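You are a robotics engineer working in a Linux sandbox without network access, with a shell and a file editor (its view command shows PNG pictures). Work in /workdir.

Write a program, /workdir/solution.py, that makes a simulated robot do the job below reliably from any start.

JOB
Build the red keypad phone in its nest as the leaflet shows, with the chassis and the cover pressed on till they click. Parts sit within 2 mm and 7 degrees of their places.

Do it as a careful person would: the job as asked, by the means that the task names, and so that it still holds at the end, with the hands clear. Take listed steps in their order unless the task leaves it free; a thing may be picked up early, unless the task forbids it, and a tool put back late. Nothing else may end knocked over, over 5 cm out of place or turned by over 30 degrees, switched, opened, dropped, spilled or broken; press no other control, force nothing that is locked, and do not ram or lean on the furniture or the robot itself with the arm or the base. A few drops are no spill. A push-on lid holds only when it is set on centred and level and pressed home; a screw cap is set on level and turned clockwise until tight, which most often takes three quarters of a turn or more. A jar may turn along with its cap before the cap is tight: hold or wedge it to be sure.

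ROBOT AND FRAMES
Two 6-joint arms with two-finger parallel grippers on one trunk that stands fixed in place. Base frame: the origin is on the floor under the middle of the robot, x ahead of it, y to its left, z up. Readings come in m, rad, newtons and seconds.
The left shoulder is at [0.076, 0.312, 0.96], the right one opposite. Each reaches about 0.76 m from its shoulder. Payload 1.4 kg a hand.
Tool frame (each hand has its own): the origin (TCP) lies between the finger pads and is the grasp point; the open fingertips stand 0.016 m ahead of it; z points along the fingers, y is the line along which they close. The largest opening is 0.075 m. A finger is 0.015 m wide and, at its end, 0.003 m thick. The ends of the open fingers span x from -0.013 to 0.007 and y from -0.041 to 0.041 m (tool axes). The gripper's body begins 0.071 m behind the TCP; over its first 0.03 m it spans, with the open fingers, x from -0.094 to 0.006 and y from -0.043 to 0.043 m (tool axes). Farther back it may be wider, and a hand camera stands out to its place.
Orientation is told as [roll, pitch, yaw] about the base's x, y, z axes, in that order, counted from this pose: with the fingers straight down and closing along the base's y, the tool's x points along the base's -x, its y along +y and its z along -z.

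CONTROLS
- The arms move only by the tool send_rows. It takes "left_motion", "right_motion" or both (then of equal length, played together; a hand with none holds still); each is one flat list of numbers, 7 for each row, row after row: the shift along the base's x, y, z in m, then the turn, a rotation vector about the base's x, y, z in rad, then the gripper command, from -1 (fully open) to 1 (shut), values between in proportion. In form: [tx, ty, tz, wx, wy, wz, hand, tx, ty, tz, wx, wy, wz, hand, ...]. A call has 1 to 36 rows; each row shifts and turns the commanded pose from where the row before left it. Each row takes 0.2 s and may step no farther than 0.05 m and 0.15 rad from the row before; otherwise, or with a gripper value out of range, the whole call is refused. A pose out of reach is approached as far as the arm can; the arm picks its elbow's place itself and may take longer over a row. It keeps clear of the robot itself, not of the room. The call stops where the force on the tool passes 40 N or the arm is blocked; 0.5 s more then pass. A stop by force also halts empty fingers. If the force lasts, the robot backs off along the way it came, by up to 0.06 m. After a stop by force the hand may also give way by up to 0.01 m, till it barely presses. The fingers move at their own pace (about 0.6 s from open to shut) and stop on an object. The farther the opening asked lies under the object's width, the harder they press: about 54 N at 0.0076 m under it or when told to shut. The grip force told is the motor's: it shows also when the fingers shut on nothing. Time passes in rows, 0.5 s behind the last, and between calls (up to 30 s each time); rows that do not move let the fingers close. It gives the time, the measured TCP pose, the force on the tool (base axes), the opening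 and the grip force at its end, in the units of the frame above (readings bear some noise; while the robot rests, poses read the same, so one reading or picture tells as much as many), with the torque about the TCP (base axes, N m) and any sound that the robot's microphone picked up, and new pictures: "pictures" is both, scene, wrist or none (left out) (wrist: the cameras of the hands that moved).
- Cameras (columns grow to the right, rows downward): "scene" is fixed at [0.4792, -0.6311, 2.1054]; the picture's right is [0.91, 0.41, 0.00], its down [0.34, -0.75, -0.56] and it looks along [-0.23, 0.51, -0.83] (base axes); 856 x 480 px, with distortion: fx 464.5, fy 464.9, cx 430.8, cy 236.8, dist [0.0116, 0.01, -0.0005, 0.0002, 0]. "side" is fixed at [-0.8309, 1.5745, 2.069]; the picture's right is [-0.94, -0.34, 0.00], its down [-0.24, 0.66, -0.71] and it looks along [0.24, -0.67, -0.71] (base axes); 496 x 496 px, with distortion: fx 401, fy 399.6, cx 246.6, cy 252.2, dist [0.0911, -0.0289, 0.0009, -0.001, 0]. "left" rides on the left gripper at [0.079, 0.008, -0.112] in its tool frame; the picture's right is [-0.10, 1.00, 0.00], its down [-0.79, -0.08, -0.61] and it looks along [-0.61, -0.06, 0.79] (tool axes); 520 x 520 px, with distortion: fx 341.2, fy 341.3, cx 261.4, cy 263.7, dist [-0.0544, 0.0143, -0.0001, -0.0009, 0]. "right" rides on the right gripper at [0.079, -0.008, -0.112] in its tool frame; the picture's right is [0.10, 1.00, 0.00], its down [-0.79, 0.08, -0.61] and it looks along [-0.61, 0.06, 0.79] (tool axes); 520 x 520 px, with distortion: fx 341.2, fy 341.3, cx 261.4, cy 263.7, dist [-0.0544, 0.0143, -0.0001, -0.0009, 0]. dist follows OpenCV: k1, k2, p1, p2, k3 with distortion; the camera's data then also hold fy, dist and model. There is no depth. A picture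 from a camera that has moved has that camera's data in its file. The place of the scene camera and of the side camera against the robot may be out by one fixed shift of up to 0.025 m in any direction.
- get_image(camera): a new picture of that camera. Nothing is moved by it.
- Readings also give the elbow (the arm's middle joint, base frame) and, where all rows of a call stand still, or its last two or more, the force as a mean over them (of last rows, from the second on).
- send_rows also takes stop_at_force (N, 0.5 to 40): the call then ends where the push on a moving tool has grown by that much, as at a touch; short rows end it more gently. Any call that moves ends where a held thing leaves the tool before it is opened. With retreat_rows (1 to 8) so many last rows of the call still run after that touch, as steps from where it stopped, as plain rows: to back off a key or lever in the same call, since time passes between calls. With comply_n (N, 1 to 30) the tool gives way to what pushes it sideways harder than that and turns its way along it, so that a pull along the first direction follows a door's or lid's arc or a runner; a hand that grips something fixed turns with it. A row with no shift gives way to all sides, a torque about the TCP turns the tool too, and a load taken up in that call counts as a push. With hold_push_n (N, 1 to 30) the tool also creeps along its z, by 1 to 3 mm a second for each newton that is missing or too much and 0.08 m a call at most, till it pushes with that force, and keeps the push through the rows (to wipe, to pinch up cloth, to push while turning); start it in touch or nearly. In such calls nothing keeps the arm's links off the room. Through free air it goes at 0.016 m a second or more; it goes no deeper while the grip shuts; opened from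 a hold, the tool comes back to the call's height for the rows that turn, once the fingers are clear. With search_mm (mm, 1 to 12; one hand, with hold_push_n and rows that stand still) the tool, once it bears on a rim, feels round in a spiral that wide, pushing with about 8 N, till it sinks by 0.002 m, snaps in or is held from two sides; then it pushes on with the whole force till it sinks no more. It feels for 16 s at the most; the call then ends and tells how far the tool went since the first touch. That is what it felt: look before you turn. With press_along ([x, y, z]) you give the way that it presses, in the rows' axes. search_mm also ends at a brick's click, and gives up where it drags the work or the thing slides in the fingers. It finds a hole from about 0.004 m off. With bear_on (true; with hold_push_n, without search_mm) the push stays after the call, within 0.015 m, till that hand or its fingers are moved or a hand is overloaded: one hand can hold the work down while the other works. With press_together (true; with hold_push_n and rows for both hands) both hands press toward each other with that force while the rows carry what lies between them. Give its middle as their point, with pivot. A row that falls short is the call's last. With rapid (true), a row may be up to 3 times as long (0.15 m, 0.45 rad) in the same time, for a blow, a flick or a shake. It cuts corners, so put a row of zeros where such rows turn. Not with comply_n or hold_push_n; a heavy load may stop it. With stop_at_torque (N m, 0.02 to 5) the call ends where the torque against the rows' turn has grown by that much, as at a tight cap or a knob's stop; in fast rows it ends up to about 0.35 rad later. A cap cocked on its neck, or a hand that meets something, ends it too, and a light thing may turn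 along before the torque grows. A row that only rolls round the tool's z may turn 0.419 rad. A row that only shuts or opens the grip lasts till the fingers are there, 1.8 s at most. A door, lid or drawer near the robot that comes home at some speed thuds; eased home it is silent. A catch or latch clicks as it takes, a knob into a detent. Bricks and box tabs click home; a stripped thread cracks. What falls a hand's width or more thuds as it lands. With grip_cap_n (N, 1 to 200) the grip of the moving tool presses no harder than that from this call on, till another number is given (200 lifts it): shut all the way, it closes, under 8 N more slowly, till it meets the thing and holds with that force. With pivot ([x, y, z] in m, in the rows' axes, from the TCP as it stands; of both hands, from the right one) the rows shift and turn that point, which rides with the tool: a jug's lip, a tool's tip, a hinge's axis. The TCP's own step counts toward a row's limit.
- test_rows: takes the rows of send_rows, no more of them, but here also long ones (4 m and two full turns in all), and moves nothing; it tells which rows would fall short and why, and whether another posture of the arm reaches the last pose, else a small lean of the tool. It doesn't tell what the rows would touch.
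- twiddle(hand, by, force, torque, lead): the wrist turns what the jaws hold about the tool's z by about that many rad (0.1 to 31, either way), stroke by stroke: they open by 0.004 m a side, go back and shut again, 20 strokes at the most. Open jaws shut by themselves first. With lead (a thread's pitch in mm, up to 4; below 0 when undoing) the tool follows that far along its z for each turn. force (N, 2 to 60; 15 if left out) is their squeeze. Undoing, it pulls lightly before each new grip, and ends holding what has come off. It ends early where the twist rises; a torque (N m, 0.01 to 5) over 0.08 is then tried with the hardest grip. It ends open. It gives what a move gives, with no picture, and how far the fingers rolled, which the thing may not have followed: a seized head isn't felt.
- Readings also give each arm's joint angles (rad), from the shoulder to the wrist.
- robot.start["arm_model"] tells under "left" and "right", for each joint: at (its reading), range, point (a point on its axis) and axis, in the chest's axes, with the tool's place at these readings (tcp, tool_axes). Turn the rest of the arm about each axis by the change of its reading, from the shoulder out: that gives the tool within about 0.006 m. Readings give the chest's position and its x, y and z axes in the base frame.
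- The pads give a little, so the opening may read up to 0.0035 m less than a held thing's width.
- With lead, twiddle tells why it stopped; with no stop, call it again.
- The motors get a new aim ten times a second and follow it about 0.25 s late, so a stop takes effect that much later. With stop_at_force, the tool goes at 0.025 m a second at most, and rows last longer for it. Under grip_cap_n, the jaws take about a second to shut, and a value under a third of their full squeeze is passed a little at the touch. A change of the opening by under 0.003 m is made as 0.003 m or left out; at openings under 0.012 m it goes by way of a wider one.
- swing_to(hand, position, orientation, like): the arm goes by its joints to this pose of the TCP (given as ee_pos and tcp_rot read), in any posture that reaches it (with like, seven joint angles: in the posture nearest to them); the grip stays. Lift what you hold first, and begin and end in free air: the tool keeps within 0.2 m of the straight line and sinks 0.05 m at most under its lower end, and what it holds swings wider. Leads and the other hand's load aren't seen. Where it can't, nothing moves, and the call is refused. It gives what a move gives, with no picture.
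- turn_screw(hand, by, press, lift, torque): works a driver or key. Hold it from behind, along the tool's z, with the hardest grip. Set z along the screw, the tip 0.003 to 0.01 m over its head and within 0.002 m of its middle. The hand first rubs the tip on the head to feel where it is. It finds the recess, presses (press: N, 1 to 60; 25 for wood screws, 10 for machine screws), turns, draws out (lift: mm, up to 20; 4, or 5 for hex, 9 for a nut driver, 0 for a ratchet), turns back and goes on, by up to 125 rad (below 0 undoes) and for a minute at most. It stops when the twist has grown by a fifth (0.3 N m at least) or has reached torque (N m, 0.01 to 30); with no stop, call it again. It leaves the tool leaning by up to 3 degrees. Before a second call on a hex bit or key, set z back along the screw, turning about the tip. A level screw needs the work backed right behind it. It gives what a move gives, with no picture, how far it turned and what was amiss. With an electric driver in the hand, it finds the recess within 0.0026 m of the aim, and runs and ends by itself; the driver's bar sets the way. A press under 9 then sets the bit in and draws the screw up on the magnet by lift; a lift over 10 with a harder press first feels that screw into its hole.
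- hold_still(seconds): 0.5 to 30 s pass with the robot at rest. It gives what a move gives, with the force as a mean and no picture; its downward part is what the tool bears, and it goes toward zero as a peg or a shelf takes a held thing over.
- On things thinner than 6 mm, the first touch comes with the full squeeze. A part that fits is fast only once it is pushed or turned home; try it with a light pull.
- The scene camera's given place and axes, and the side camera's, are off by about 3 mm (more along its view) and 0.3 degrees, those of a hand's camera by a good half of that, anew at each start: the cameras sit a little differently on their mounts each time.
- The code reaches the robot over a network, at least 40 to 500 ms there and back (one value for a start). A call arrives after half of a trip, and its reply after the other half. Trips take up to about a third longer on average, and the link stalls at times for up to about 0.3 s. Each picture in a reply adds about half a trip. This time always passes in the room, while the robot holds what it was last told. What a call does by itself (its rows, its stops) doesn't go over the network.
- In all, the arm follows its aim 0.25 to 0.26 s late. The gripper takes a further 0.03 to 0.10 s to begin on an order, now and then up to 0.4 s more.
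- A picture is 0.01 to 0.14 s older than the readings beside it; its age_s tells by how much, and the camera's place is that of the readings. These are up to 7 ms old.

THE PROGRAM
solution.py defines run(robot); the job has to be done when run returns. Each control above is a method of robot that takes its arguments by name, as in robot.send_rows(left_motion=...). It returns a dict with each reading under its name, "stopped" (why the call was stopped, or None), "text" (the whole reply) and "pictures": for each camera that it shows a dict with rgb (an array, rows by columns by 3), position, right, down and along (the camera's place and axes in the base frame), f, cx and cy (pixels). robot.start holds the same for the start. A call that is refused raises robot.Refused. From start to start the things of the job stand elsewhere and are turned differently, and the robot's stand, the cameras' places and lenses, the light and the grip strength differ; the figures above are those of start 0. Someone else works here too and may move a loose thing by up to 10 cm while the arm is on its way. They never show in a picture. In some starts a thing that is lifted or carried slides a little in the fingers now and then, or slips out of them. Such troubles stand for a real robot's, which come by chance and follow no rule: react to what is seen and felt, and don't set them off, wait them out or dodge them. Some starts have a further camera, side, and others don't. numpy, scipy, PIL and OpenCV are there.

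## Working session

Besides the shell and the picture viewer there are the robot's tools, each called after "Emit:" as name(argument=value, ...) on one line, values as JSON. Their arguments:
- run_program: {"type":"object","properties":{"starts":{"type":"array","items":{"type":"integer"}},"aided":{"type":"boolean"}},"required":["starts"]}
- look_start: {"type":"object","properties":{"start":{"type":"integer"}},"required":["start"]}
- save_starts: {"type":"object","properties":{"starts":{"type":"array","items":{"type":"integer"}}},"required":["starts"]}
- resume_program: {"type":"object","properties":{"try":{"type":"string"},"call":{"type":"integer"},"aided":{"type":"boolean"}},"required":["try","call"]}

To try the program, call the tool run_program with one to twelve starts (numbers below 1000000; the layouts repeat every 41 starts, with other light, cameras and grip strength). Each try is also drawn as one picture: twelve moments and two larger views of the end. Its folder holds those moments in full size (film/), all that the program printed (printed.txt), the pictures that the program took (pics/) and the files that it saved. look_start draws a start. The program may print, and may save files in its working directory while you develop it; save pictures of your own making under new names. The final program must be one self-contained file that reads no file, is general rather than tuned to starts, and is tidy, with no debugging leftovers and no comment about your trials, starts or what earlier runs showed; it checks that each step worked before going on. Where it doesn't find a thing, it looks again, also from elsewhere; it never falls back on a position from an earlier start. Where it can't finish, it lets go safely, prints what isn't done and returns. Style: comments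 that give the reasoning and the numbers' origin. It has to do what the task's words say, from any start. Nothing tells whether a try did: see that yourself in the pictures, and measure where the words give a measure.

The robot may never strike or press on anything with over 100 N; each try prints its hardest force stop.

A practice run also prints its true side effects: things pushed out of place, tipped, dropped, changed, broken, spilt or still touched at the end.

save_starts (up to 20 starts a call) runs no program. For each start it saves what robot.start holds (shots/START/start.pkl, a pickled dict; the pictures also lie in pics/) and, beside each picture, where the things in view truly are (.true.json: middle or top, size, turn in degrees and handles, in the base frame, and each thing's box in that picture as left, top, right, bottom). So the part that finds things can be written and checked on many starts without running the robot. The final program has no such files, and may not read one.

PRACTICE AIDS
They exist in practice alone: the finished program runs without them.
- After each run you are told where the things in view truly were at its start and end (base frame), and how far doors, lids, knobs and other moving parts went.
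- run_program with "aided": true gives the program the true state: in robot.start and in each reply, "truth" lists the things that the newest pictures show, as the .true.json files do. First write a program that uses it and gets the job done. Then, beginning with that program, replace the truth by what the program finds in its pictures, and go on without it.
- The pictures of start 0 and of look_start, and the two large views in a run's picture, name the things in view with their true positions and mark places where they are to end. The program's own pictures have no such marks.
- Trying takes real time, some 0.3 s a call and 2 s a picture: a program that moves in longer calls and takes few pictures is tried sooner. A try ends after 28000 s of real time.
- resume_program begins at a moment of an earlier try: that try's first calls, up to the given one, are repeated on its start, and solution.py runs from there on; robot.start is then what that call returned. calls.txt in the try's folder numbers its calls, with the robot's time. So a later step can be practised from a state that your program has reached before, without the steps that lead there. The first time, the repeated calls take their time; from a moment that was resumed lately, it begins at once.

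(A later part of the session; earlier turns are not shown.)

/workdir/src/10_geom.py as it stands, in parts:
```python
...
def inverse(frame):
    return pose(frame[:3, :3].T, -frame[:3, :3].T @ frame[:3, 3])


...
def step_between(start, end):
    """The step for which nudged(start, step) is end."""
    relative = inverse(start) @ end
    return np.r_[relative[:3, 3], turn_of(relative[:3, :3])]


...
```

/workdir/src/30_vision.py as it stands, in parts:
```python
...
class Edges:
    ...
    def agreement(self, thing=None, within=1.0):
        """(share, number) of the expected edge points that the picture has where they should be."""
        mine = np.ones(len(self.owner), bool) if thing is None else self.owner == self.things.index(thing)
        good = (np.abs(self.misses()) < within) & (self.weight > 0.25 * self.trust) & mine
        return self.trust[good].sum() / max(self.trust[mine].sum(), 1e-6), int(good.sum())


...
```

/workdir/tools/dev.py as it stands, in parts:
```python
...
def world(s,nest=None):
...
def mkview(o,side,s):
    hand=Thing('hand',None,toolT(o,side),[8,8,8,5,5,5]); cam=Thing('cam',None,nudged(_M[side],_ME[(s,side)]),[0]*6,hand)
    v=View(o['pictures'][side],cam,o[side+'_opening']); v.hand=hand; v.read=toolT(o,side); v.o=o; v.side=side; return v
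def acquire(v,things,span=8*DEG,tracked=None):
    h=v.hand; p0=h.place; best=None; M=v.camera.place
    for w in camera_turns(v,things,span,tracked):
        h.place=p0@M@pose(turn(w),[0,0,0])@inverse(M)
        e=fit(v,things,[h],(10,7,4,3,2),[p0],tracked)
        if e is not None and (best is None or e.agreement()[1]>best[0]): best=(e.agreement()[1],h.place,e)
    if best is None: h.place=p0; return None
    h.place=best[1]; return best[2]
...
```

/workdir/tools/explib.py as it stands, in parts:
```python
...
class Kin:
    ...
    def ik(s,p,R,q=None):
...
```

View /workdir/start0/pics/000_scene.png

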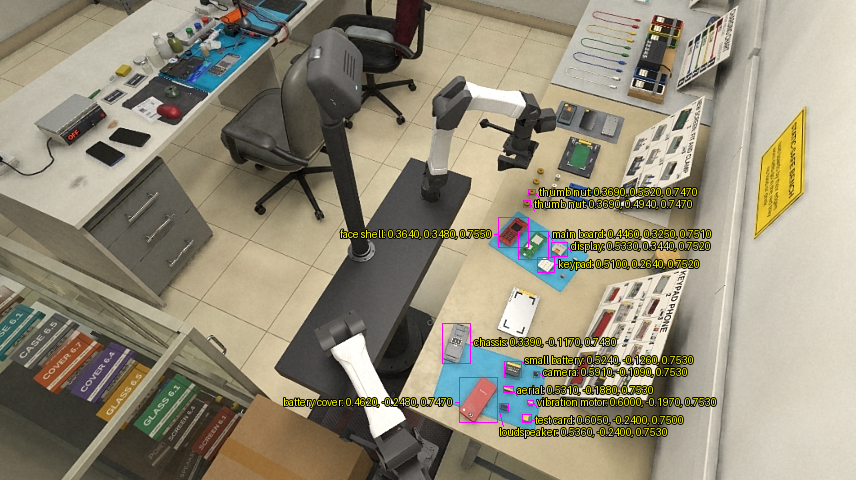

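View /workdir/view/parts.png

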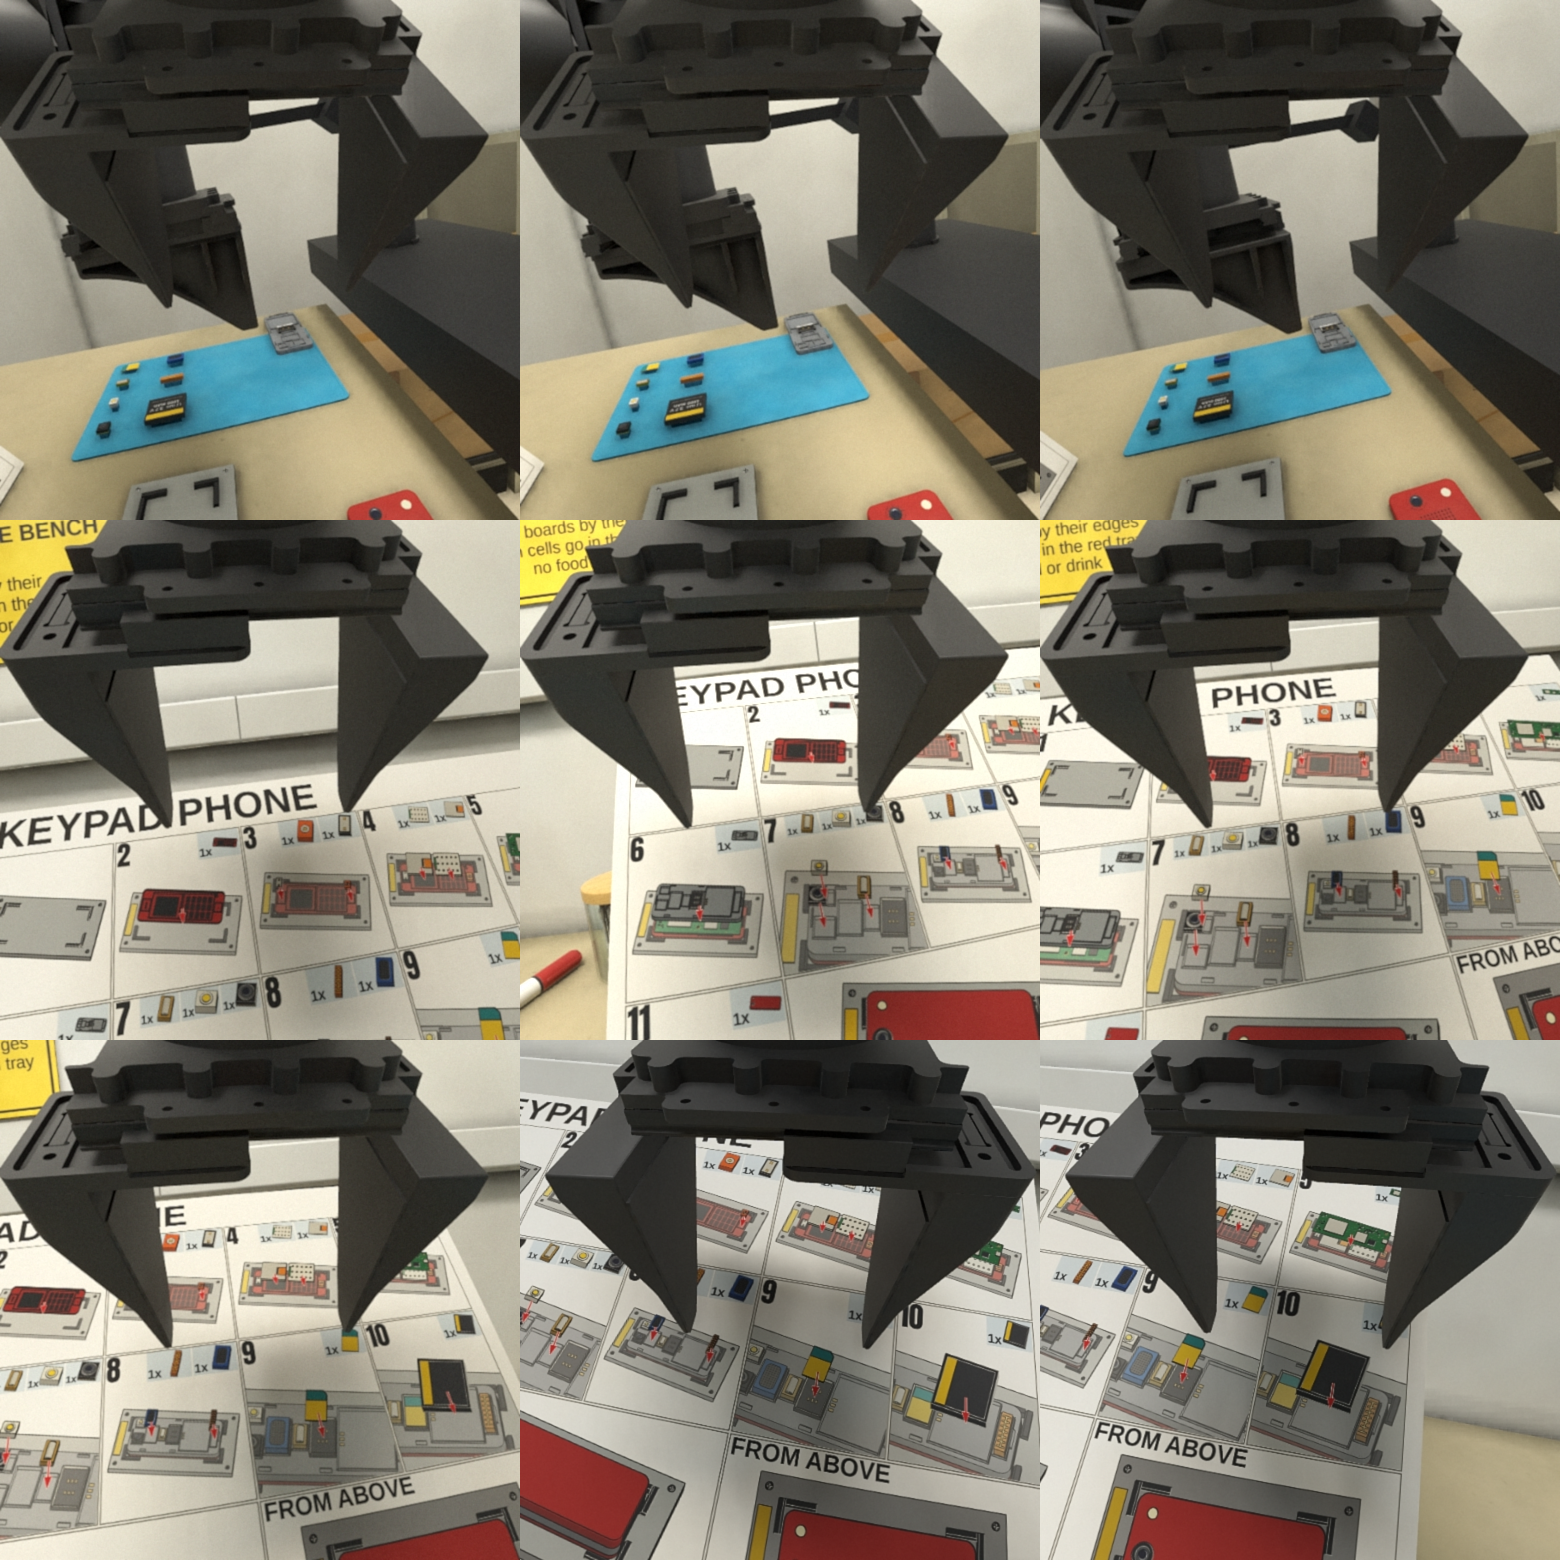

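```bash
cd /workdir; cat tools/ba.py; cat tools/b3.py tools/a7.py tools/plot.py; python3 -c "
import pickle
for r in ('005_start0','006_start4','007_start11'):
    L=pickle.load(open(f'runs/{r}/log.pkl','rb')); print(r,[(o['tag'],o['side'][0]) for o in L if o['pictures']])
"
```

```text
from dev import *
import scipy.sparse as sp, scipy.sparse.linalg as sl
def rebuild(shape):
    # move the rim points with the block bounds
    b=shape.block; lo0,hi0=shape.low0[b],shape.high0[b]; a=shape.frac
    shape.points=shape.low[b]*(1-a)+shape.high[b]*a
    shape.middle=(shape.low+shape.high)[:,:2]/2; shape.straight=(shape.high-shape.low)[:,:2]/2-shape.radius[:,None]
def ba(items,iters=5,sig=1.0,fixed=()):
    # items: (view, things); all things with doubt and all block bounds are free
    things=[]; 
    for v,th in items:
        for t in th+[v.hand]:
            if t not in things: things.append(t)
    shapes=[s for s in SHAPES.values()]
    for s in shapes:
        if not hasattr(s,'low0'):
            s.low0=s.low.copy(); s.high0=s.high.copy(); s.frac=(s.points-s.low[s.block])/(s.high-s.low)[s.block]
    pri={t:getattr(t,'prior',t.place) for t in things}; off={}; n=6*len(things)
    for s in shapes: off[id(s)]=n; n+=6*len(s.low)
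    for it in range(iters):
        H=np.zeros((n,n)); B=np.zeros(n); R=[]
        for v,th in items:
            e=Edges(v,th)
            if len(e.owner)<8: continue
            reach=4 if it<2 else 2.5
            e.search(reach); r=e.misses(); w=e.weight/(1+(r/(reach/3))**2)**2; v.e=e; R.append(r[e.weight>.2])
            free=th+[v.hand]; J=e.slopes(free); cols=np.concatenate([6*things.index(t)+np.arange(6) for t in free])
            for k,t in enumerate(th):
                m=np.nonzero(e.owner==k)[0]
                if not len(m): continue
                s=t.shape; g=e.slopes([t])[m,:3]; Js=np.zeros((len(r),6*len(s.low))); b=s.block[e.index[m]]; a=s.frac[e.index[m]]
                thin=(s.high0-s.low0)[b,2]<1e-4; a=a.copy(); a[thin,2]=1
                for c in range(3): Js[m,6*b+c]=g[:,c]*(1-a[:,c]); Js[m,6*b+3+c]=g[:,c]*a[:,c]
                J=np.hstack([J,Js]); cols=np.r_[cols,off[id(s)]+np.arange(Js.shape[1])]
            np.add.at(H,(cols[:,None],cols[None]),J.T@(J*w[:,None])); np.add.at(B,cols,-J.T@(w*r))
        for i,t in enumerate(things):
            j=6*i+np.arange(6); f=1/np.maximum(t.doubt,1e-7)**2; H[j,j]+=f; B[j]-=f*step_between(pri[t],t.place)
        for name,s in SHAPES.items():
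            d=np.c_[s.low-s.low0,s.high-s.high0]; f=np.full(d.shape,1/(sig*MM)**2); f[0,2]=1e12
            if name!='nest': f[0,[0,1,3,4]]=1/(0.03*MM)**2
            if 'mat' in name: f[0,5]=1e10
            j=off[id(s)]+np.arange(d.size); H[j,j]+=f.ravel(); B[j]-=(f*d).ravel()
        x=np.linalg.solve(H,B)
        for i,t in enumerate(things): t.place=nudged(t.place,x[6*i:6*i+6])
        for s in shapes:
            d=x[off[id(s)]:][:6*len(s.low)].reshape(-1,6); thin=(s.high0-s.low0)[:,2]<1e-4
            d[thin,2]=d[thin,5]; s.low+=d[:,:3]; s.high+=d[:,3:]; rebuild(s)
        print(it,np.median(np.abs(np.concatenate(R))))
    sd=np.sqrt(np.diag(np.linalg.inv(H)))
    for name,s in SHAPES.items():
        if 'mat' in name: continue
        print(name)
        for b in range(len(s.low)):
            if name=='face shell' and b>5 and b<15: continue
            print('   ',(s.high-s.low)[b,:2]*1000,s.middle[b]*1000,np.r_[s.low[b,2],s.high[b,2]]*1000,' sd z',sd[off[id(s)]+6*b+5].round(5)*1000)
def load_items():
    items=[]
    for run,s,nest in(('005_start0',0,(0.4785,0.060,-90)),('006_start4',4,(0.384,0.0105,-90)),('007_start11',11,None)):
        l=pickle.load(open(f'runs/{run}/log.pkl','rb')); P=[o for o in l if o['pictures']]
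        W=world(s,nest); th=list(W.values()); last={}
        if s==0: W['chassis'].doubt=np.array([.001,.001,.002,.04,.04,.02])
        for i,o in enumerate(P):
            side=list(o['pictures'])[0]; tag=o.get('tag','')
            if tag.startswith(('step','grip','leaf','finger')) or (s==0 and i in(0,1,2,3,4,5,11,12,13)): continue
            v=mkview(o,side,s); v.hand.prior=v.read; e=acquire(v,th)
            if e is None: continue
            d=step_between(v.read,v.hand.place); print(s,i,tag,round(e.agreement()[0],2),d[:3]*1000,d[3:]/DEG) if e.agreement()[0]<0.7 else 0
            v.tag=f'{s} {i} {tag}'; v.W=W
            if e.agreement()[0]>0.4: items.append((v,th))
    return items
if __name__=='__main__':
    items=load_items(); ba(items,6)
    seen=[]
    for v,th in items:
        if v.W not in seen:
            seen.append(v.W)
            for n,t in v.W.items():
                if t.host is None: print(n,t.place[:3,3]*1000,yaw_of(t.place)/DEG)
    for n in seen[1]:
        if seen[1][n].host: print(n,seen[0][n].place[:3,3]*1000,seen[1][n].place[:3,3]*1000)
    pickle.dump([(v.tag,v.hand.place,{n:t.place for n,t in v.W.items()}) for v,th in items],open('tools/ba.pkl','wb'))
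    sheet('p.png',[draw(v,v.e,2,(0,0,520,330)) for v,th in items if v.tag in('0 6 ','4 21 nest -90 20','0 14 ','4 3 shell 0 -10')],2)
from dev import *
l=pickle.load(open('runs/006_start4/log.pkl','rb')); P=[o for o in l if o['pictures']]
W=world(4,(0.384,0.0095,-90)); th=list(W.values()); V={}
for i in [10,13,55,56,58,61,64,66,68,70,72,47]:
    o=P[i]; v=mkview(o,o['side'],4); e=acquire(v,th,5*DEG); d=step_between(v.read,v.hand.place); V[i]=v
    print(i,o['tag'],round(e.agreement()[0],2),d[:3]*1000,d[3:]/DEG)
def O(i,n,z,xr,yr,res=.14): return ticks(ortho(V[i],W[n].frame,z,xr,yr,res)[0],xr,yr,res,5 if xr<30 else 10)
a=np.hstack([O(i,n,z,13,17,.1) for i,n,z in[(10,'earpiece',5),(13,'microphone',5),(61,'aerial',6),(64,'loudspeaker',6),(66,'camera',6),(68,'torch lamp',6),(70,'vibration motor',6),(72,'test card',1)]])
b=O(58,'small battery',6,25,25,.11)
l=pickle.load(open('runs/007_start11/log.pkl','rb')); P=[o for o in l if o['pictures']]
W=world(11); th=list(W.values()); V={}
for i in range(3,12):
    o=P[i]; v=mkview(o,o['side'],11); e=acquire(v,th); d=step_between(v.read,v.hand.place); V[i]=v
    print(i,o['tag'],round(e.agreement()[0],2),d[:3]*1000,d[3:]/DEG)
sheet('p.png',[O(i,'chassis',9,66,30) for i in (7,8,9,11)]+[O(i,'battery cover',9,66,30) for i in(4,6)],2)
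b=np.pad(b,((0,0),(0,a.shape[1]-b.shape[1]),(0,0)))
cv2.imwrite('view/q.png',np.vstack([a,b]))
import pickle,sys; sys.path.insert(0,'tools')
from kin import *; from plot import *
np.set_printoptions(precision=1,suppress=True,linewidth=200)
st=pickle.load(open('shots/4/start.pkl','rb'))
l=pickle.load(open('runs/006_start4/log.pkl','rb'))
K=Kin(st,'left')
v=[o for o in l if o['side']=='left']
qm=np.array([K.ik(np.array(o['left_ee_pos']),rpy(*o['left_tcp_rot']),np.array(o['left_joint angles'])[K.idx])[0] for o in v])
qr=np.array([np.array(o['left_joint angles'])[K.idx] for o in v])
qc=np.array([K.ik(*o['cmd'],q)[0] for o,q in zip(v,qm)])
i=[k for k,o in enumerate(v) if o['tag'].startswith('step')]
ims=[]
for j in range(6):
    ims.append(panel([1000*(qc[i,j]-qc[i[0],j]),1000*(qr[i,j]-qc[i[0],j])],f'j{j} mrad cmd, meas'))
    ims.append(panel([1000*(qc[1:i[0],j]-qr[1:i[0],j])],f'j{j} cmd-meas vs last move',xs=[np.clip(np.diff(qc[:i[0],j]),-.2,.2)],dots=True,w=700))
cv2.imwrite('view/p.png',grid(ims,2))
print([round(o['clock'],1) for o in v[40:60]])
import numpy as np,cv2
COL=[(200,0,0),(0,140,0),(0,0,220),(0,160,200),(160,0,160),(120,120,0),(0,0,0)]
def panel(series,title='',w=700,h=200,xs=None,dots=False):
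    im=np.full((h,w,3),255,np.uint8)
    a=np.concatenate([np.asarray(s,float) for s in series]); lo,hi=np.nanmin(a),np.nanmax(a); hi+=1e-9
    Y=lambda v:(h-12-(v-lo)/(hi-lo)*(h-30))
    st=10**np.floor(np.log10((hi-lo)/2)); 
    if (hi-lo)/st>10: st*=2
    for g in np.arange(np.ceil(lo/st)*st,hi,st):
        cv2.line(im,(40,int(Y(g))),(w,int(Y(g))),(220,220,220)); cv2.putText(im,f'{g:.3g}',(0,int(Y(g))+4),0,0.35,(0,0,0))
    if xs is not None: xl=min(np.min(x) for x in xs); xh=max(np.max(x) for x in xs)+1e-9
    for k,s in enumerate(series):
        s=np.asarray(s,float); x=np.linspace(45,w-5,len(s)) if xs is None else 45+(np.asarray(xs[k])-xl)/(xh-xl)*(w-50)
        P=np.c_[x,Y(s)].astype(np.int32)
        if not dots: cv2.polylines(im,[P],False,COL[k%7],1,cv2.LINE_AA)
        for p in P: cv2.circle(im,tuple(map(int,p)),2 if dots else 1,COL[k%7],-1)
    cv2.putText(im,title+('' if xs is None else f' x {xl:.3g}..{xh:.3g}'),(50,12),0,0.45,(0,0,0)); return im
def grid(ims,n):
    ims=list(ims)
    while len(ims)%n: ims.append(ims[0]*0+255)
    return np.vstack([np.hstack(ims[i:i+n]) for i in range(0,len(ims),n)])Traceback (most recent call last):
  File "<string>", line 4, in <module>
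    L=pickle.load(open(f'runs/{r}/log.pkl','rb')); print(r,[(o['tag'],o['side'][0]) for o in L if o['pictures']])
                                                             ~^^^^^^^
KeyError: 'tag'
```

```bash
cd /workdir; cat > tools/c1.py <<'EOF'
from dev import *
from plot import *
st=pickle.load(open('shots/4/start.pkl','rb'))
l=pickle.load(open('runs/006_start4/log.pkl','rb')); P=[o for o in l if o['pictures']]
W=world(4,(0.384,0.0104,-90)); th=list(W.values())
B=pickle.load(open('tools/ba.pkl','rb'))
for tag,h,pl in B:
    if tag.startswith('4 '):
        for n in pl: W[n].place=pl[n]
out=[]
corr={}
for i,o in enumerate(P):
    side=list(o['pictures'])[0]; v=mkview(o,side,4)
    e=None
    if o['tag'].startswith('step') and side in corr:
        v.hand.place=v.read@corr[side]; e=fit(v,th,[v.hand],(8,5,3,2,2),[v.read])
    if e is None or e.agreement()[0]<0.6:
        v.hand.place=v.read; e=acquire(v,th)
    if e is None: continue
    corr[side]=inverse(v.read)@v.hand.place
    d=step_between(v.read,v.hand.place)
    sd=np.sqrt(np.diag(e.spread))
    print(i,side[0],o['tag'],round(e.agreement()[0],2),v.read[:3,3]*1000,(v.hand.place[:3,3]-v.read[:3,3])*1000,v.read[:3,:3]@d[3:]/DEG,sd[:3]*1000)
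    out.append(dict(i=i,side=side,tag=o['tag'],ag=e.agreement()[0],read=v.read,true=v.hand.place,q=np.array(o[side+'_joint angles']),cmd=o['cmd'],spread=e.spread,force=o[side+'_force']))
pickle.dump(out,open('tools/c1.pkl','wb'))
EOF
time python3 tools/c1.py
```

```text
0 l high 0.95 [300.9 249.7 950.8] [-0.5  -2.28  1.06] [ 0.54 -3.03 -1.12] [0.28 0.3  0.22]
1 l shell -90 -10 0.98 [264.6 220.3 792.7] [ 0.36 -5.38  0.41] [-0.85 -2.85 -0.74] [0.1  0.09 0.11]
2 l shell -45 -10 0.98 [281.7 227.4 790.9] [ 1.48 -4.33 -1.46] [-0.22 -3.13 -1.13] [0.08 0.06 0.1 ]
3 l shell 0 -10 0.97 [288.6 245.4 789.2] [ 1.53 -1.64 -1.71] [ 0.46 -3.5  -1.17] [0.07 0.06 0.09]
4 l shell 45 -10 0.97 [280.7 262.5 789.2] [ 0.15  0.44 -0.71] [ 1.18 -3.27 -1.2 ] [0.07 0.06 0.11]
5 l shell 90 -10 0.97 [263.5 269.7 790.8] [-1.19  1.4   1.12] [ 1.57 -2.96 -1.06] [0.09 0.08 0.13]
6 l board -90 -10 0.91 [348.3 216.2 786.2] [ 0.53 -3.87  0.91] [-0.49 -2.89 -0.76] [0.06 0.06 0.05]
7 l board 0 -10 0.97 [375.4 241.4 788.3] [ 1.65 -0.36 -1.58] [ 0.23 -3.21 -1.09] [0.08 0.08 0.07]
8 l board 60 -10 0.89 [362.5 263.2 785.6] [-0.95  0.21  0.05] [ 1.19 -3.13 -1.17] [0.07 0.07 0.07]
9 l display -60 0 0.94 [442.2 258.5 789.7] [ 0.92 -0.62  2.07] [ 0.24 -2.74 -0.85] [0.07 0.08 0.08]
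10 l display 0 0 0.87 [454.1 280.1 789.8] [-0.24 -0.96  0.42] [ 0.62 -2.69 -1.23] [0.08 0.07 0.12]
11 l display 60 0 0.92 [440.6 302.7 786.4] [-0.5   0.53  1.35] [ 0.94 -2.54 -1.15] [0.08 0.08 0.1 ]
12 l keypad -60 0 0.93 [439.8 176.8 790.7] [-0.09 -3.62  1.29] [-0.18 -2.88 -0.92] [0.07 0.08 0.09]
13 l keypad 0 0 0.89 [450.2 195.3 788.7] [-0.39 -2.59  0.22] [ 0.24 -2.95 -1.2 ] [0.08 0.07 0.08]
14 l keypad 60 0 0.91 [436.3 217.4 785.4] [-0.76 -1.48  1.54] [ 0.41 -2.7  -1.2 ] [0.07 0.09 0.08]
15 l nest -110 0 0.79 [360.1  24.4 802. ] [-1.57 -6.38 -0.13] [-1.04 -2.43 -0.87] [0.09 0.11 0.12]
16 l nest -90 0 0.83 [368.6  20.2 803.8] [-2.59 -7.27 -0.54] [-0.99 -2.57 -1.22] [0.08 0.1  0.1 ]
17 l nest -45 0 0.87 [386.4  26.7 802.7] [-2.31 -6.26 -1.55] [-0.72 -2.76 -1.23] [0.12 0.11 0.16]
18 l nest 0 0 0.77 [391.8  44.6 798.3] [-2.97 -5.11 -1.75] [-0.35 -2.88 -1.25] [0.12 0.1  0.11]
19 l nest 45 0 0.82 [385.4  62.6 798.8] [-2.61 -4.83 -0.02] [-0.12 -2.78 -1.25] [0.1  0.13 0.1 ]
20 l nest 0 20 0.81 [396.9  45.9 782.9] [-2.47 -4.2   2.36] [-0.38 -2.72 -0.76] [0.06 0.08 0.1 ]
21 l nest -90 20 0.81 [370.7  20.9 781.3] [-1.13 -4.58  1.31] [-0.51 -2.84 -0.74] [0.04 0.07 0.11]
22 l step0 0.85 [383.   45.2 801.9] [-3.56 -5.65  1.75] [-0.39 -2.86 -1.05] [0.08 0.1  0.11]
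23 l step0 0.85 [384.3  44.9 802.3] [-3.54 -5.85  1.63] [-0.41 -2.85 -1.08] [0.08 0.1  0.11]
24 l step0 0.86 [384.3  45.3 801.5] [-3.6  -5.8   1.51] [-0.38 -2.87 -1.05] [0.08 0.1  0.11]
25 l step0 0.85 [382.4  44.5 800.7] [-2.63 -4.26  1.4 ] [-0.42 -2.79 -0.9 ] [0.08 0.1  0.11]
26 l step0 0.86 [378.2  46.8 798.8] [-2.36 -4.31  1.25] [-0.39 -2.68 -0.89] [0.08 0.1  0.11]
27 l step0 0.86 [377.1  46.  799.2] [-2.13 -4.02  1.21] [-0.37 -2.74 -0.87] [0.08 0.1  0.12]
28 l step0 0.85 [377.1  46.6 798.3] [-2.47 -4.45  1.44] [-0.39 -2.72 -0.88] [0.08 0.1  0.12]
29 l step0 0.85 [381.1  44.7 800.9] [-3.17 -5.34  1.6 ] [-0.49 -2.79 -0.98] [0.07 0.1  0.11]
30 l step1 0.85 [381.1  45.8 800.9] [-3.41 -5.86  1.3 ] [-0.4  -2.85 -1.07] [0.08 0.1  0.12]
31 l step1 0.86 [380.9  49.3 799.2] [-3.41 -5.54  1.46] [-0.36 -2.74 -1.11] [0.08 0.1  0.11]
32 l step1 0.85 [381.5  48.1 800. ] [-3.05 -5.04  1.52] [-0.36 -2.78 -0.95] [0.08 0.1  0.11]
33 l step1 0.85 [381.   47.  800.1] [-2.32 -4.24  1.73] [-0.38 -2.8  -0.87] [0.08 0.1  0.11]
34 l step1 0.85 [382.1  44.1 801.7] [-2.2  -4.07  1.16] [-0.38 -2.74 -0.88] [0.08 0.1  0.11]
35 l step1 0.84 [382.2  40.5 802.7] [-2.25 -3.97  1.41] [-0.45 -2.85 -0.83] [0.08 0.11 0.12]
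36 l step1 0.85 [381.1  43.  801.2] [-2.94 -5.07  1.34] [-0.46 -2.76 -1.01] [0.08 0.1  0.12]
37 l step1 0.86 [381.8  44.  801.2] [-3.66 -5.93  1.27] [-0.44 -2.76 -1.03] [0.08 0.1  0.12]
38 l step2 0.85 [381.8  44.3 801.3] [-3.64 -5.92  1.17] [-0.42 -2.76 -1.09] [0.08 0.1  0.11]
39 l step2 0.85 [380.9  44.8 801.6] [-3.36 -5.68  1.32] [-0.45 -2.83 -1.04] [0.08 0.1  0.11]
40 l step2 0.85 [380.2  44.9 802. ] [-3.03 -5.38  1.18] [-0.39 -2.75 -1.03] [0.08 0.1  0.12]
41 l step2 0.86 [380.9  44.8 801.5] [-3.3  -5.47  1.45] [-0.36 -2.76 -1.03] [0.08 0.1  0.12]
42 l step2 0.86 [380.9  44.8 799.9] [-3.16 -5.47  1.55] [-0.41 -2.73 -0.98] [0.08 0.1  0.11]
43 l step2 0.86 [380.4  44.9 798.1] [-3.08 -5.04  1.65] [-0.43 -2.75 -0.98] [0.07 0.1  0.12]
44 l step2 0.85 [380.4  44.7 798.6] [-2.96 -4.91  1.41] [-0.41 -2.74 -0.98] [0.08 0.1  0.12]
45 l step2 0.86 [380.1  44.9 799.1] [-2.92 -4.86  1.43] [-0.43 -2.72 -0.9 ] [0.08 0.1  0.12]
46 l grip -1 0.97 [505.   94.4 850.1] [-3.14 -4.7   3.25] [ 0.14 -3.08 -0.84] [0.41 0.5  0.26]
47 l grip -0.5 0.97 [505.1  94.2 850. ] [-3.22 -5.08  3.21] [ 0.15 -3.07 -0.87] [0.41 0.5  0.26]
48 l grip 0 0.97 [504.3  94.5 848.4] [-3.3  -4.78  3.34] [ 0.12 -3.06 -0.93] [0.4  0.5  0.26]
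49 l grip 0.5 0.97 [504.2  94.3 848.4] [-3.16 -4.55  3.35] [ 0.11 -3.04 -0.93] [0.4  0.51 0.26]
50 l grip 0.8 0.97 [504.4  94.5 848.5] [-3.18 -4.78  3.43] [ 0.11 -3.06 -0.92] [0.4  0.5  0.25]
51 l grip 1 0.97 [504.3  94.3 848.6] [-3.07 -4.58  3.34] [ 0.12 -2.94 -0.8 ] [0.4  0.5  0.26]
52 r high 0.98 [ 299.4 -199.3  949.7] [-2.59 -1.79  0.57] [ 0.97  2.3  -0.64] [0.5  0.32 0.19]
53 r chassis -45 -10 0.59 [256.4  -5.3 781.8] [  2.02 -10.68  -1.48] [-0.78  2.06 -0.8 ] [0.19 0.16 0.33]
54 r chassis 0 -10 0.67 [263.9  16.2 782.7] [  4.03 -10.39  -1.37] [-0.6   1.28 -1.24] [0.15 0.2  0.32]
55 r chassis 45 -10 0.48 [257.1  33.1 781.5] [  3.96 -12.2   -1.37] [ 0.51 -0.94 -2.69] [0.26 0.24 0.46]
56 r chassis 90 -10 0.62 [239.5  39.5 778.2] [  4.6  -12.38  -5.53] [-2.64  0.54 -1.75] [0.38 0.28 0.59]
57 r battery -60 0 0.95 [ 385.6 -185.5  787. ] [-0.53 -2.38  0.25] [ 1.14  2.28 -0.6 ] [0.07 0.09 0.15]
58 r battery 0 0 0.93 [ 400.2 -162.3  789.8] [ 0.26 -6.21  0.32] [ 0.97  2.35 -0.91] [0.09 0.06 0.08]
59 r battery 60 0 0.92 [ 387.6 -141.8  785.2] [ 0.36 -8.14 -1.22] [ 0.4   2.74 -0.95] [0.07 0.08 0.08]
60 r aerial -60 0 0.92 [ 388.8 -246.2  787.9] [-0.71 -0.1   1.22] [ 1.85  2.16 -0.51] [0.09 0.11 0.13]
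61 r aerial 0 0 0.95 [ 403.3 -226.7  790.3] [-0.81 -4.21  1.09] [ 1.51  2.45 -1.01] [0.11 0.1  0.09]
62 r aerial 60 0 0.9 [ 388.5 -205.   787.2] [-0.91 -6.73 -1.07] [ 1.09  2.76 -0.87] [0.07 0.07 0.11]
63 r speaker -60 0 0.96 [ 389.6 -298.3  788.2] [0.33 0.39 2.33] [ 2.2   1.72 -0.82] [0.15 0.14 0.16]
64 r speaker 0 0 0.94 [ 403.2 -280.3  789.6] [-0.27 -2.79  1.01] [ 1.96  1.82 -0.89] [0.14 0.08 0.18]
65 r speaker 60 0 0.88 [ 392.  -257.7  788.4] [-1.56 -3.48 -1.71] [ 1.55  2.52 -0.7 ] [0.12 0.1  0.25]
66 r camera 0 10 0.94 [ 457.6 -152.1  782.1] [-0.69 -7.55 -1.25] [ 0.8   2.55 -0.56] [0.07 0.06 0.09]
67 r camera 45 10 0.85 [ 454.4 -142.2  778.4] [-0.47 -8.67 -1.89] [ 0.52  2.84 -0.57] [0.05 0.07 0.1 ]
68 r torch lamp 0 10 0.92 [ 459.  -194.1  779.7] [-1.68 -4.44 -0.47] [ 1.17  2.43 -0.18] [0.07 0.08 0.09]
69 r torch lamp 45 10 0.83 [ 455.  -187.4  775.8] [-0.91 -7.1  -1.02] [ 1.03  2.69 -0.62] [0.06 0.07 0.11]
70 r vibration motor 0 10 0.92 [ 461.4 -237.2  781.4] [-1.74 -3.   -0.34] [ 1.61  2.49 -0.14] [0.09 0.07 0.11]
71 r vibration motor 45 10 0.93 [ 456.4 -231.1  777.3] [-1.46 -4.75 -1.5 ] [ 1.44  2.46 -0.38] [0.06 0.07 0.12]
72 r test card 0 10 0.96 [ 464.3 -281.1  780.2] [-1.7  -1.39 -0.23] [ 2.04  2.1  -0.14] [0.09 0.09 0.17]
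73 r test card 45 10 0.86 [ 458.  -273.6  773.6] [-1.98 -4.2  -1.45] [ 2.08  2.21 -0.55] [0.08 0.08 0.15]
74 r grip -1 0.99 [ 501.5 -102.9  872.3] [-2.39 -7.72 -3.65] [ 0.16  2.21 -0.18] [1.3  1.8  2.16]
75 r grip -0.5 0.99 [ 501.7 -103.2  872.3] [-2.55 -7.45 -3.76] [ 0.14  2.2  -0.19] [1.29 1.79 2.14]
76 r grip 0 0.99 [ 501.6 -103.1  872.3] [-2.54 -7.46 -3.68] [ 0.1   2.19 -0.2 ] [1.29 1.8  2.14]
77 r grip 0.5 0.99 [ 501.6 -103.1  872.3] [-2.49 -7.45 -3.64] [ 0.1   2.22 -0.2 ] [1.29 1.8  2.13]
78 r grip 0.8 0.99 [ 501.7 -103.3  872.3] [-2.6  -7.29 -3.7 ] [ 0.11  2.2  -0.19] [1.3  1.8  2.14]
79 r grip 1 0.99 [ 501.5 -103.   872.3] [-2.38 -7.54 -3.62] [ 0.1   2.24 -0.19] [1.3  1.8  2.14]
real	0m30.876s
user	0m30.255s
sys	0m0.759s
```

```bash
cd /workdir; cat > tools/c2.py <<'EOF'
from dev import *
from plot import *
st=pickle.load(open('shots/4/start.pkl','rb'))
D=pickle.load(open('tools/c1.pkl','rb'))
for side in('left','right'):
    K=Kin(st,side); print(side,K.rng, K.pt, K.ax, K.tcp)
    for d in D:
        if d['side']!=side or d['ag']<0.75 or d['tag'].startswith('grip'): continue
        q0=d['q'][K.idx]
        qr=K.ik(d['read'][:3,3],d['read'][:3,:3],q0)[0]; qt=K.ik(d['true'][:3,3],d['true'][:3,:3],q0)[0]; qc=K.ik(*d['cmd'],q0)[0]
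        print(f"{d['tag']:22s}",qr,'true-read',(qt-qr)*1000,'cmd-read',(qc-qr)*1000)
EOF
time python3 tools/c2.py
```

```text
left [[-2.58  3.02]
 [-1.54  2.06]
 [ 0.03  3.05]
 [-1.54  1.54]
 [ 0.03  3.11]
 [-2.06  2.06]] [[0.06 0.3  0.92]
 [0.08 0.29 0.96]
 [0.1  0.26 1.22]
 [0.3  0.1  1.25]
 [0.33 0.08 1.18]
 [0.3  0.1  1.14]] [[ 0.    0.   -1.  ]
 [ 0.64  0.77  0.  ]
 [ 0.64  0.77  0.  ]
 [ 0.64  0.77  0.  ]
 [ 0.77 -0.64 -0.  ]
 [ 0.01  0.    1.  ]] [0.25 0.1  1.01]
high                   [0.18 0.07 1.87 1.2  1.57 0.18] true-read [ 22.09 -47.01  37.28 -40.54  19.14   1.89] cmd-read [-0.69  1.47  2.47  0.97 -0.89 -2.68]
shell -90 -10          [ 0.63  0.29  2.37  0.58  1.71 -0.92] true-read [ 29.45 -29.64  33.37 -49.74  16.81  18.  ] cmd-read [  5.91   7.38   8.62 -12.13   5.3   -0.35]
shell -45 -10          [ 0.43  0.44  2.16  0.7   1.63 -0.35] true-read [ 25.86 -30.96  40.21 -59.69  18.82   8.72] cmd-read [-2.22  2.53  2.64 -0.97 -1.16 -2.33]
shell 0 -10            [0.18 0.47 2.12 0.72 1.55 0.17] true-read [ 19.12 -41.07  50.66 -67.94  19.59   1.44] cmd-read [-6.02 -3.76  2.43  1.94 -5.36  0.94]
shell 45 -10           [-0.05  0.37  2.29  0.62  1.46  0.73] true-read [ 13.03 -46.32  50.15 -61.16  19.07  -5.92] cmd-read [-7.07 -4.47  2.29 -0.12 -3.35 -5.32]
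shell 90 -10           [-0.2   0.14  2.58  0.45  1.41  1.37] true-read [  6.18 -53.85  45.6  -45.9   17.07 -12.24] cmd-read [-13.31   1.5    6.85 -10.3   -8.08  -8.08]
board -90 -10          [ 0.49  0.53  2.04  0.67  1.72 -1.06] true-read [ 18.9  -31.68  44.83 -60.47  16.21   6.85] cmd-read [ -0.77  -6.99  14.08 -16.55   9.23 -10.81]
board 0 -10            [0.15 0.72 1.68 0.91 1.55 0.15] true-read [  8.73 -39.94  59.4  -74.11  14.11  -8.31] cmd-read [-5.71  2.51  7.81 -7.22 -3.19 -1.76]
board 60 -10           [-0.07  0.56  1.98  0.7   1.43  0.96] true-read [  9.45 -45.08  59.34 -68.99  17.85  -9.66] cmd-read [-7.33 -6.81 10.2  -6.61 -4.11  0.32]
display -60 0          [ 0.19  0.72  1.62  0.8   1.57 -0.85] true-read [  7.42 -40.17  59.39 -65.38  13.23  -7.75] cmd-read [ -4.37  -2.72  17.79 -15.25   2.82 -11.57]
display 0 0            [0.05 0.81 1.46 0.87 1.57 0.04] true-read [  9.28 -44.31  71.62 -73.78  12.84 -12.54] cmd-read [-6.53  5.38  3.41 -3.72  1.8   0.47]
display 60 0           [-0.1   0.71  1.66  0.78  1.57  0.94] true-read [  4.71 -40.37  59.27 -64.79  11.74 -15.53] cmd-read [-4.87 -5.05  5.67 -4.81  0.67  0.33]
keypad -60 0           [ 0.38  0.79  1.49  0.86  1.57 -0.66] true-read [ 15.28 -41.23  65.4  -71.83  16.06  -1.28] cmd-read [  1.56   1.05  15.18 -12.64   0.25  -6.64]
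keypad 0 0             [0.24 0.84 1.4  0.89 1.57 0.24] true-read [ 13.96 -45.58  74.92 -78.44  16.31  -7.39] cmd-read [-8.24  0.92  6.11 -5.08 -0.47 -7.24]
keypad 60 0            [0.11 0.7  1.68 0.76 1.57 1.15] true-read [  9.98 -40.1   59.06 -65.07  12.37 -11.22] cmd-read [-9.44 -4.79  1.06 -0.85 -2.02 -4.25]
nest -110 0            [ 0.84  0.75  1.51  0.88  1.57 -1.08] true-read [ 21.06 -23.77  43.59 -61.46  19.88   5.54] cmd-read [ -1.57  -5.73  19.14 -15.17   0.95  -6.44]
nest -90 0             [ 0.81  0.82  1.39  0.93  1.57 -0.76] true-read [ 24.66 -28.1   51.75 -66.74  21.2    2.64] cmd-read [-6.25  0.03 17.61 -9.12  1.24 -3.07]
nest -45 0             [ 0.71  0.91  1.22  1.    1.57 -0.08] true-read [ 23.14 -35.75  66.72 -75.56  22.16   1.01] cmd-read [-7.9  -4.16 20.71 -7.58  0.72 -8.3 ]
nest 0 0               [0.6  0.87 1.32 0.96 1.57 0.59] true-read [ 23.4  -38.71  70.51 -76.58  23.7    1.15] cmd-read [-11.28 -17.73  24.45 -13.37   0.87  -8.27]
nest 45 0              [0.53 0.71 1.6  0.83 1.57 1.31] true-read [ 23.26 -33.25  53.16 -62.69  23.13   1.08] cmd-read [-11.75 -14.65  20.52 -10.7   -1.31  -6.35]
nest 0 20              [0.67 0.66 1.76 0.44 1.78 0.64] true-read [ 21.66 -30.1   50.72 -61.64  25.91   0.7 ] cmd-read [  0.06  -8.47  28.87 -17.61   3.74  -5.94]
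nest -90 20            [ 0.7   0.66  1.76  0.48  1.31 -0.83] true-read [ 20.86 -25.72  45.22 -63.08  26.97   0.99] cmd-read [ -3.72  -7.57  18.92  -3.48  -2.96 -11.93]
step0                  [0.67 0.64 1.7  0.59 1.73 0.65] true-read [ 27.12 -33.26  53.19 -62.53  27.51   2.59] cmd-read [-7.51 -4.88 16.9  -9.16  1.74 -2.93]
step0                  [0.67 0.64 1.7  0.6  1.73 0.65] true-read [ 27.18 -32.72  52.99 -63.11  26.89   2.15] cmd-read [-10.07  -0.08  10.35  -5.9    0.39  -7.09]
step0                  [0.67 0.64 1.7  0.6  1.73 0.65] true-read [ 27.48 -32.67  53.42 -63.36  27.73   2.91] cmd-read [ -5.36  -8.8   21.81 -10.13   1.78  -2.79]
step0                  [0.67 0.64 1.7  0.59 1.73 0.65] true-read [ 22.58 -32.66  53.8  -63.44  25.93   0.92] cmd-read [ -6.35 -14.99  28.9  -12.89   0.99  -2.11]
step0                  [0.67 0.63 1.72 0.59 1.73 0.65] true-read [ 22.18 -29.99  49.34 -59.64  25.17   1.13] cmd-read [ -4.49 -14.48  19.66 -10.5    1.02  -2.29]
step0                  [0.68 0.63 1.72 0.59 1.73 0.66] true-read [ 21.75 -30.34  50.15 -60.8   26.2    0.76] cmd-read [ -3.22 -17.9   27.21 -13.2    2.88  -0.84]
step0                  [0.67 0.63 1.73 0.58 1.73 0.65] true-read [ 22.86 -30.57  49.56 -59.71  25.8    1.91] cmd-read [ -6.19 -11.59  12.25  -4.22   1.66  -3.65]
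step0                  [0.67 0.63 1.71 0.59 1.73 0.65] true-read [ 25.18 -32.42  52.5  -62.8   25.42   2.22] cmd-read [-7.78 -7.8  17.2  -4.98  0.42 -6.79]
step1                  [0.67 0.63 1.71 0.59 1.73 0.65] true-read [ 27.26 -31.31  51.9  -63.13  27.17   2.49] cmd-read [-10.01 -11.85  24.26  -9.96   1.18  -9.28]
step1                  [0.66 0.63 1.72 0.58 1.73 0.65] true-read [ 26.46 -31.14  50.55 -60.41  26.     1.31] cmd-read [ -9.3  -16.62  24.97 -11.27  -0.84  -9.45]
step1                  [0.66 0.63 1.72 0.58 1.73 0.65] true-read [ 25.08 -31.64  51.27 -60.9   26.75   2.44] cmd-read [ -5.68 -11.75  20.08  -7.53   0.72  -3.43]
step1                  [0.67 0.63 1.72 0.59 1.73 0.65] true-read [ 22.42 -32.29  51.44 -61.18  26.5    1.29] cmd-read [-3.68 -7.4  13.07 -4.39  1.33 -0.46]
step1                  [0.67 0.63 1.7  0.59 1.73 0.65] true-read [ 21.57 -30.53  51.16 -61.82  25.84   0.33] cmd-read [-2.57 -4.82 15.7  -5.47  1.7  -0.64]
step1                  [0.68 0.64 1.69 0.6  1.73 0.66] true-read [ 21.55 -33.05  54.66 -64.93  26.49   0.94] cmd-read [-3.82 -4.58 19.76 -8.57  3.21 -0.69]
step1                  [0.68 0.64 1.7  0.6  1.73 0.66] true-read [ 24.26 -31.48  51.98 -62.59  25.2    1.01] cmd-read [ -6.03  -8.37  19.83 -10.4    1.01  -5.66]
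step1                  [0.67 0.64 1.7  0.6  1.73 0.65] true-read [ 27.12 -31.18  51.74 -62.08  25.94   3.32] cmd-read [ -7.9  -13.23  28.18 -14.19   0.63  -7.51]
step2                  [0.67 0.64 1.7  0.6  1.73 0.65] true-read [ 27.17 -30.92  51.75 -62.44  25.97   2.29] cmd-read [ -7.33 -17.26  23.98  -5.87   0.75  -6.94]
step2                  [0.67 0.64 1.7  0.6  1.73 0.65] true-read [ 26.48 -32.06  52.83 -63.56  26.3    2.48] cmd-read [ -7.65 -21.94  22.17  -4.19   1.15  -6.09]
step2                  [0.67 0.63 1.7  0.6  1.73 0.65] true-read [ 25.47 -30.32  50.28 -61.18  26.22   1.63] cmd-read [ -8.52 -14.4   22.62 -12.31   0.97  -6.95]
step2                  [0.67 0.63 1.7  0.6  1.73 0.65] true-read [ 26.19 -31.13  50.57 -60.42  26.74   2.2 ] cmd-read [ -7.53 -10.31  24.67 -15.46   1.54  -5.52]
step2                  [0.67 0.63 1.71 0.58 1.73 0.65] true-read [ 25.56 -30.76  49.78 -60.01  25.81   2.58] cmd-read [ -7.94  -5.11  19.65 -11.25   0.62  -5.21]
step2                  [0.67 0.64 1.72 0.58 1.73 0.65] true-read [ 24.69 -31.91  51.48 -61.21  25.69   1.68] cmd-read [ -8.51  -2.16  17.91 -12.54   0.5   -5.77]
step2                  [0.67 0.64 1.72 0.58 1.73 0.65] true-read [ 24.24 -31.19  51.29 -61.45  25.63   1.31] cmd-read [-8.89 -6.59 16.22 -6.49  0.42 -6.15]
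step2                  [0.67 0.64 1.71 0.59 1.73 0.65] true-read [ 24.   -31.22  51.08 -60.91  25.58   2.61] cmd-read [ -9.08 -11.45  15.47  -3.44   0.42  -4.81]
right [[-2.58  3.02]
 [-1.54  2.06]
 [ 0.03  3.05]
 [-1.54  1.54]
 [ 0.03  3.11]
 [-2.06  2.06]] [[ 0.06 -0.3   0.92]
 [ 0.08 -0.29  0.96]
 [ 0.12 -0.27  1.22]
 [ 0.34 -0.15  1.23]
 [ 0.38 -0.14  1.16]
 [ 0.34 -0.15  1.12]] [[ 0.    0.    1.  ]
 [-0.46  0.89  0.  ]
 [-0.46  0.89  0.  ]
 [-0.46  0.89  0.  ]
 [-0.89 -0.46 -0.  ]
 [-0.    0.01 -1.  ]] [ 0.3  -0.15  0.99]
high                   [0.34 0.12 1.82 1.21 1.57 0.34] true-read [-20.31  17.76 -14.45  29.29 -28.81  -9.75] cmd-read [-2.12 -2.38  0.77 -2.16  1.34 -2.11]
battery -60 0          [0.22 0.56 1.93 0.66 1.57 1.26] true-read [-19.48  24.33 -33.68  44.22 -27.53  -9.62] cmd-read [ 3.49 -4.4   2.86 -2.62 -3.42  4.67]
battery 0 0            [0.34 0.7  1.65 0.78 1.57 0.35] true-read [-28.14  22.86 -33.64  44.23 -29.19 -12.53] cmd-read [ 2.04  3.15  4.08 -0.65 -2.4  -2.94]
battery 60 0           [ 0.51  0.7   1.68  0.77  1.57 -0.53] true-read [-31.72  24.56 -33.44  47.94 -28.45 -15.98] cmd-read [  6.22 -16.49  14.95  -6.02  -0.93  -2.99]
aerial -60 0           [0.05 0.54 1.95 0.66 1.57 1.08] true-read [-16.49  25.53 -37.73  48.82 -33.48  -8.38] cmd-read [ 0.73 -6.29  9.65 -8.72 -0.58 10.93]
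aerial 0 0             [0.19 0.66 1.73 0.74 1.57 0.19] true-read [-26.12  25.45 -40.42  52.73 -33.21  -8.92] cmd-read [ 7.83  5.28  3.02 -1.43 -1.33  2.84]
aerial 60 0            [ 0.36  0.62  1.83  0.71  1.57 -0.68] true-read [-32.49  24.14 -33.79  48.83 -33.77 -18.1 ] cmd-read [ 7.27 -3.64  1.56 -2.92 -0.17 -0.93]
speaker -60 0          [-0.1   0.55  1.93  0.67  1.57  0.94] true-read [-16.11  23.86 -40.25  50.5  -34.82  -2.72] cmd-read [ 2.06 -3.36  5.57 -9.2   1.07  9.27]
speaker 0 0            [0.05 0.64 1.76 0.73 1.57 0.05] true-read [-23.98  22.97 -37.53  45.21 -35.16  -8.89] cmd-read [13.36  4.59 -0.21 -3.17  3.94  8.36]
speaker 60 0           [ 0.22  0.58  1.88  0.69  1.57 -0.82] true-read [-25.64  26.21 -35.21  46.75 -35.16 -14.28] cmd-read [ 12.22  -6.99  13.53 -13.01   3.33   3.03]
camera 0 10            [0.34 0.77 1.54 0.66 1.62 0.34] true-read [-26.9   23.95 -36.51  49.74 -29.86 -12.83] cmd-read [10.55  7.96  3.8  -9.43  8.18  8.54]
camera 45 10           [ 0.39  0.78  1.54  0.65  1.51 -0.38] true-read [-28.7   27.61 -42.05  58.16 -29.12 -14.78] cmd-read [ 9.06 -1.29  4.12 -0.59 -4.37  0.51]
torch lamp 0 10        [0.25 0.74 1.62 0.61 1.61 0.24] true-read [-21.22  22.2  -36.71  50.58 -32.35 -13.32] cmd-read [ 3.85  2.86  2.62 -2.88  4.39 10.79]
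torch lamp 45 10       [ 0.29  0.74  1.63  0.62  1.49 -0.48] true-read [-28.07  25.6  -41.97  57.68 -32.38 -13.07] cmd-read [11.45 -4.62 -1.88  5.57 -1.55  6.03]
vibration motor 0 10   [0.15 0.72 1.65 0.6  1.59 0.14] true-read [-20.29  25.72 -43.3   56.6  -36.23 -12.31] cmd-read [  1.43   3.95   8.77 -10.77   3.22   8.35]
vibration motor 45 10  [ 0.19  0.71  1.67  0.61  1.48 -0.58] true-read [-24.14  26.13 -40.43  53.57 -34.33 -13.45] cmd-read [10.92 -3.61  3.16 -2.86 -1.42  3.79]
test card 0 10         [0.04 0.71 1.67 0.58 1.57 0.03] true-read [-18.28  23.48 -40.21  52.28 -38.97  -9.63] cmd-read [  0.92   5.45  14.73 -13.57   3.85  11.78]
test card 45 10        [ 0.09  0.71  1.69  0.61  1.46 -0.68] true-read [-26.38  24.13 -37.34  50.57 -40.78 -12.51] cmd-read [  7.73 -11.43  14.02  -9.07  -0.85   3.  ]
real	0m0.774s
user	0m0.889s
sys	0m0.084s
```

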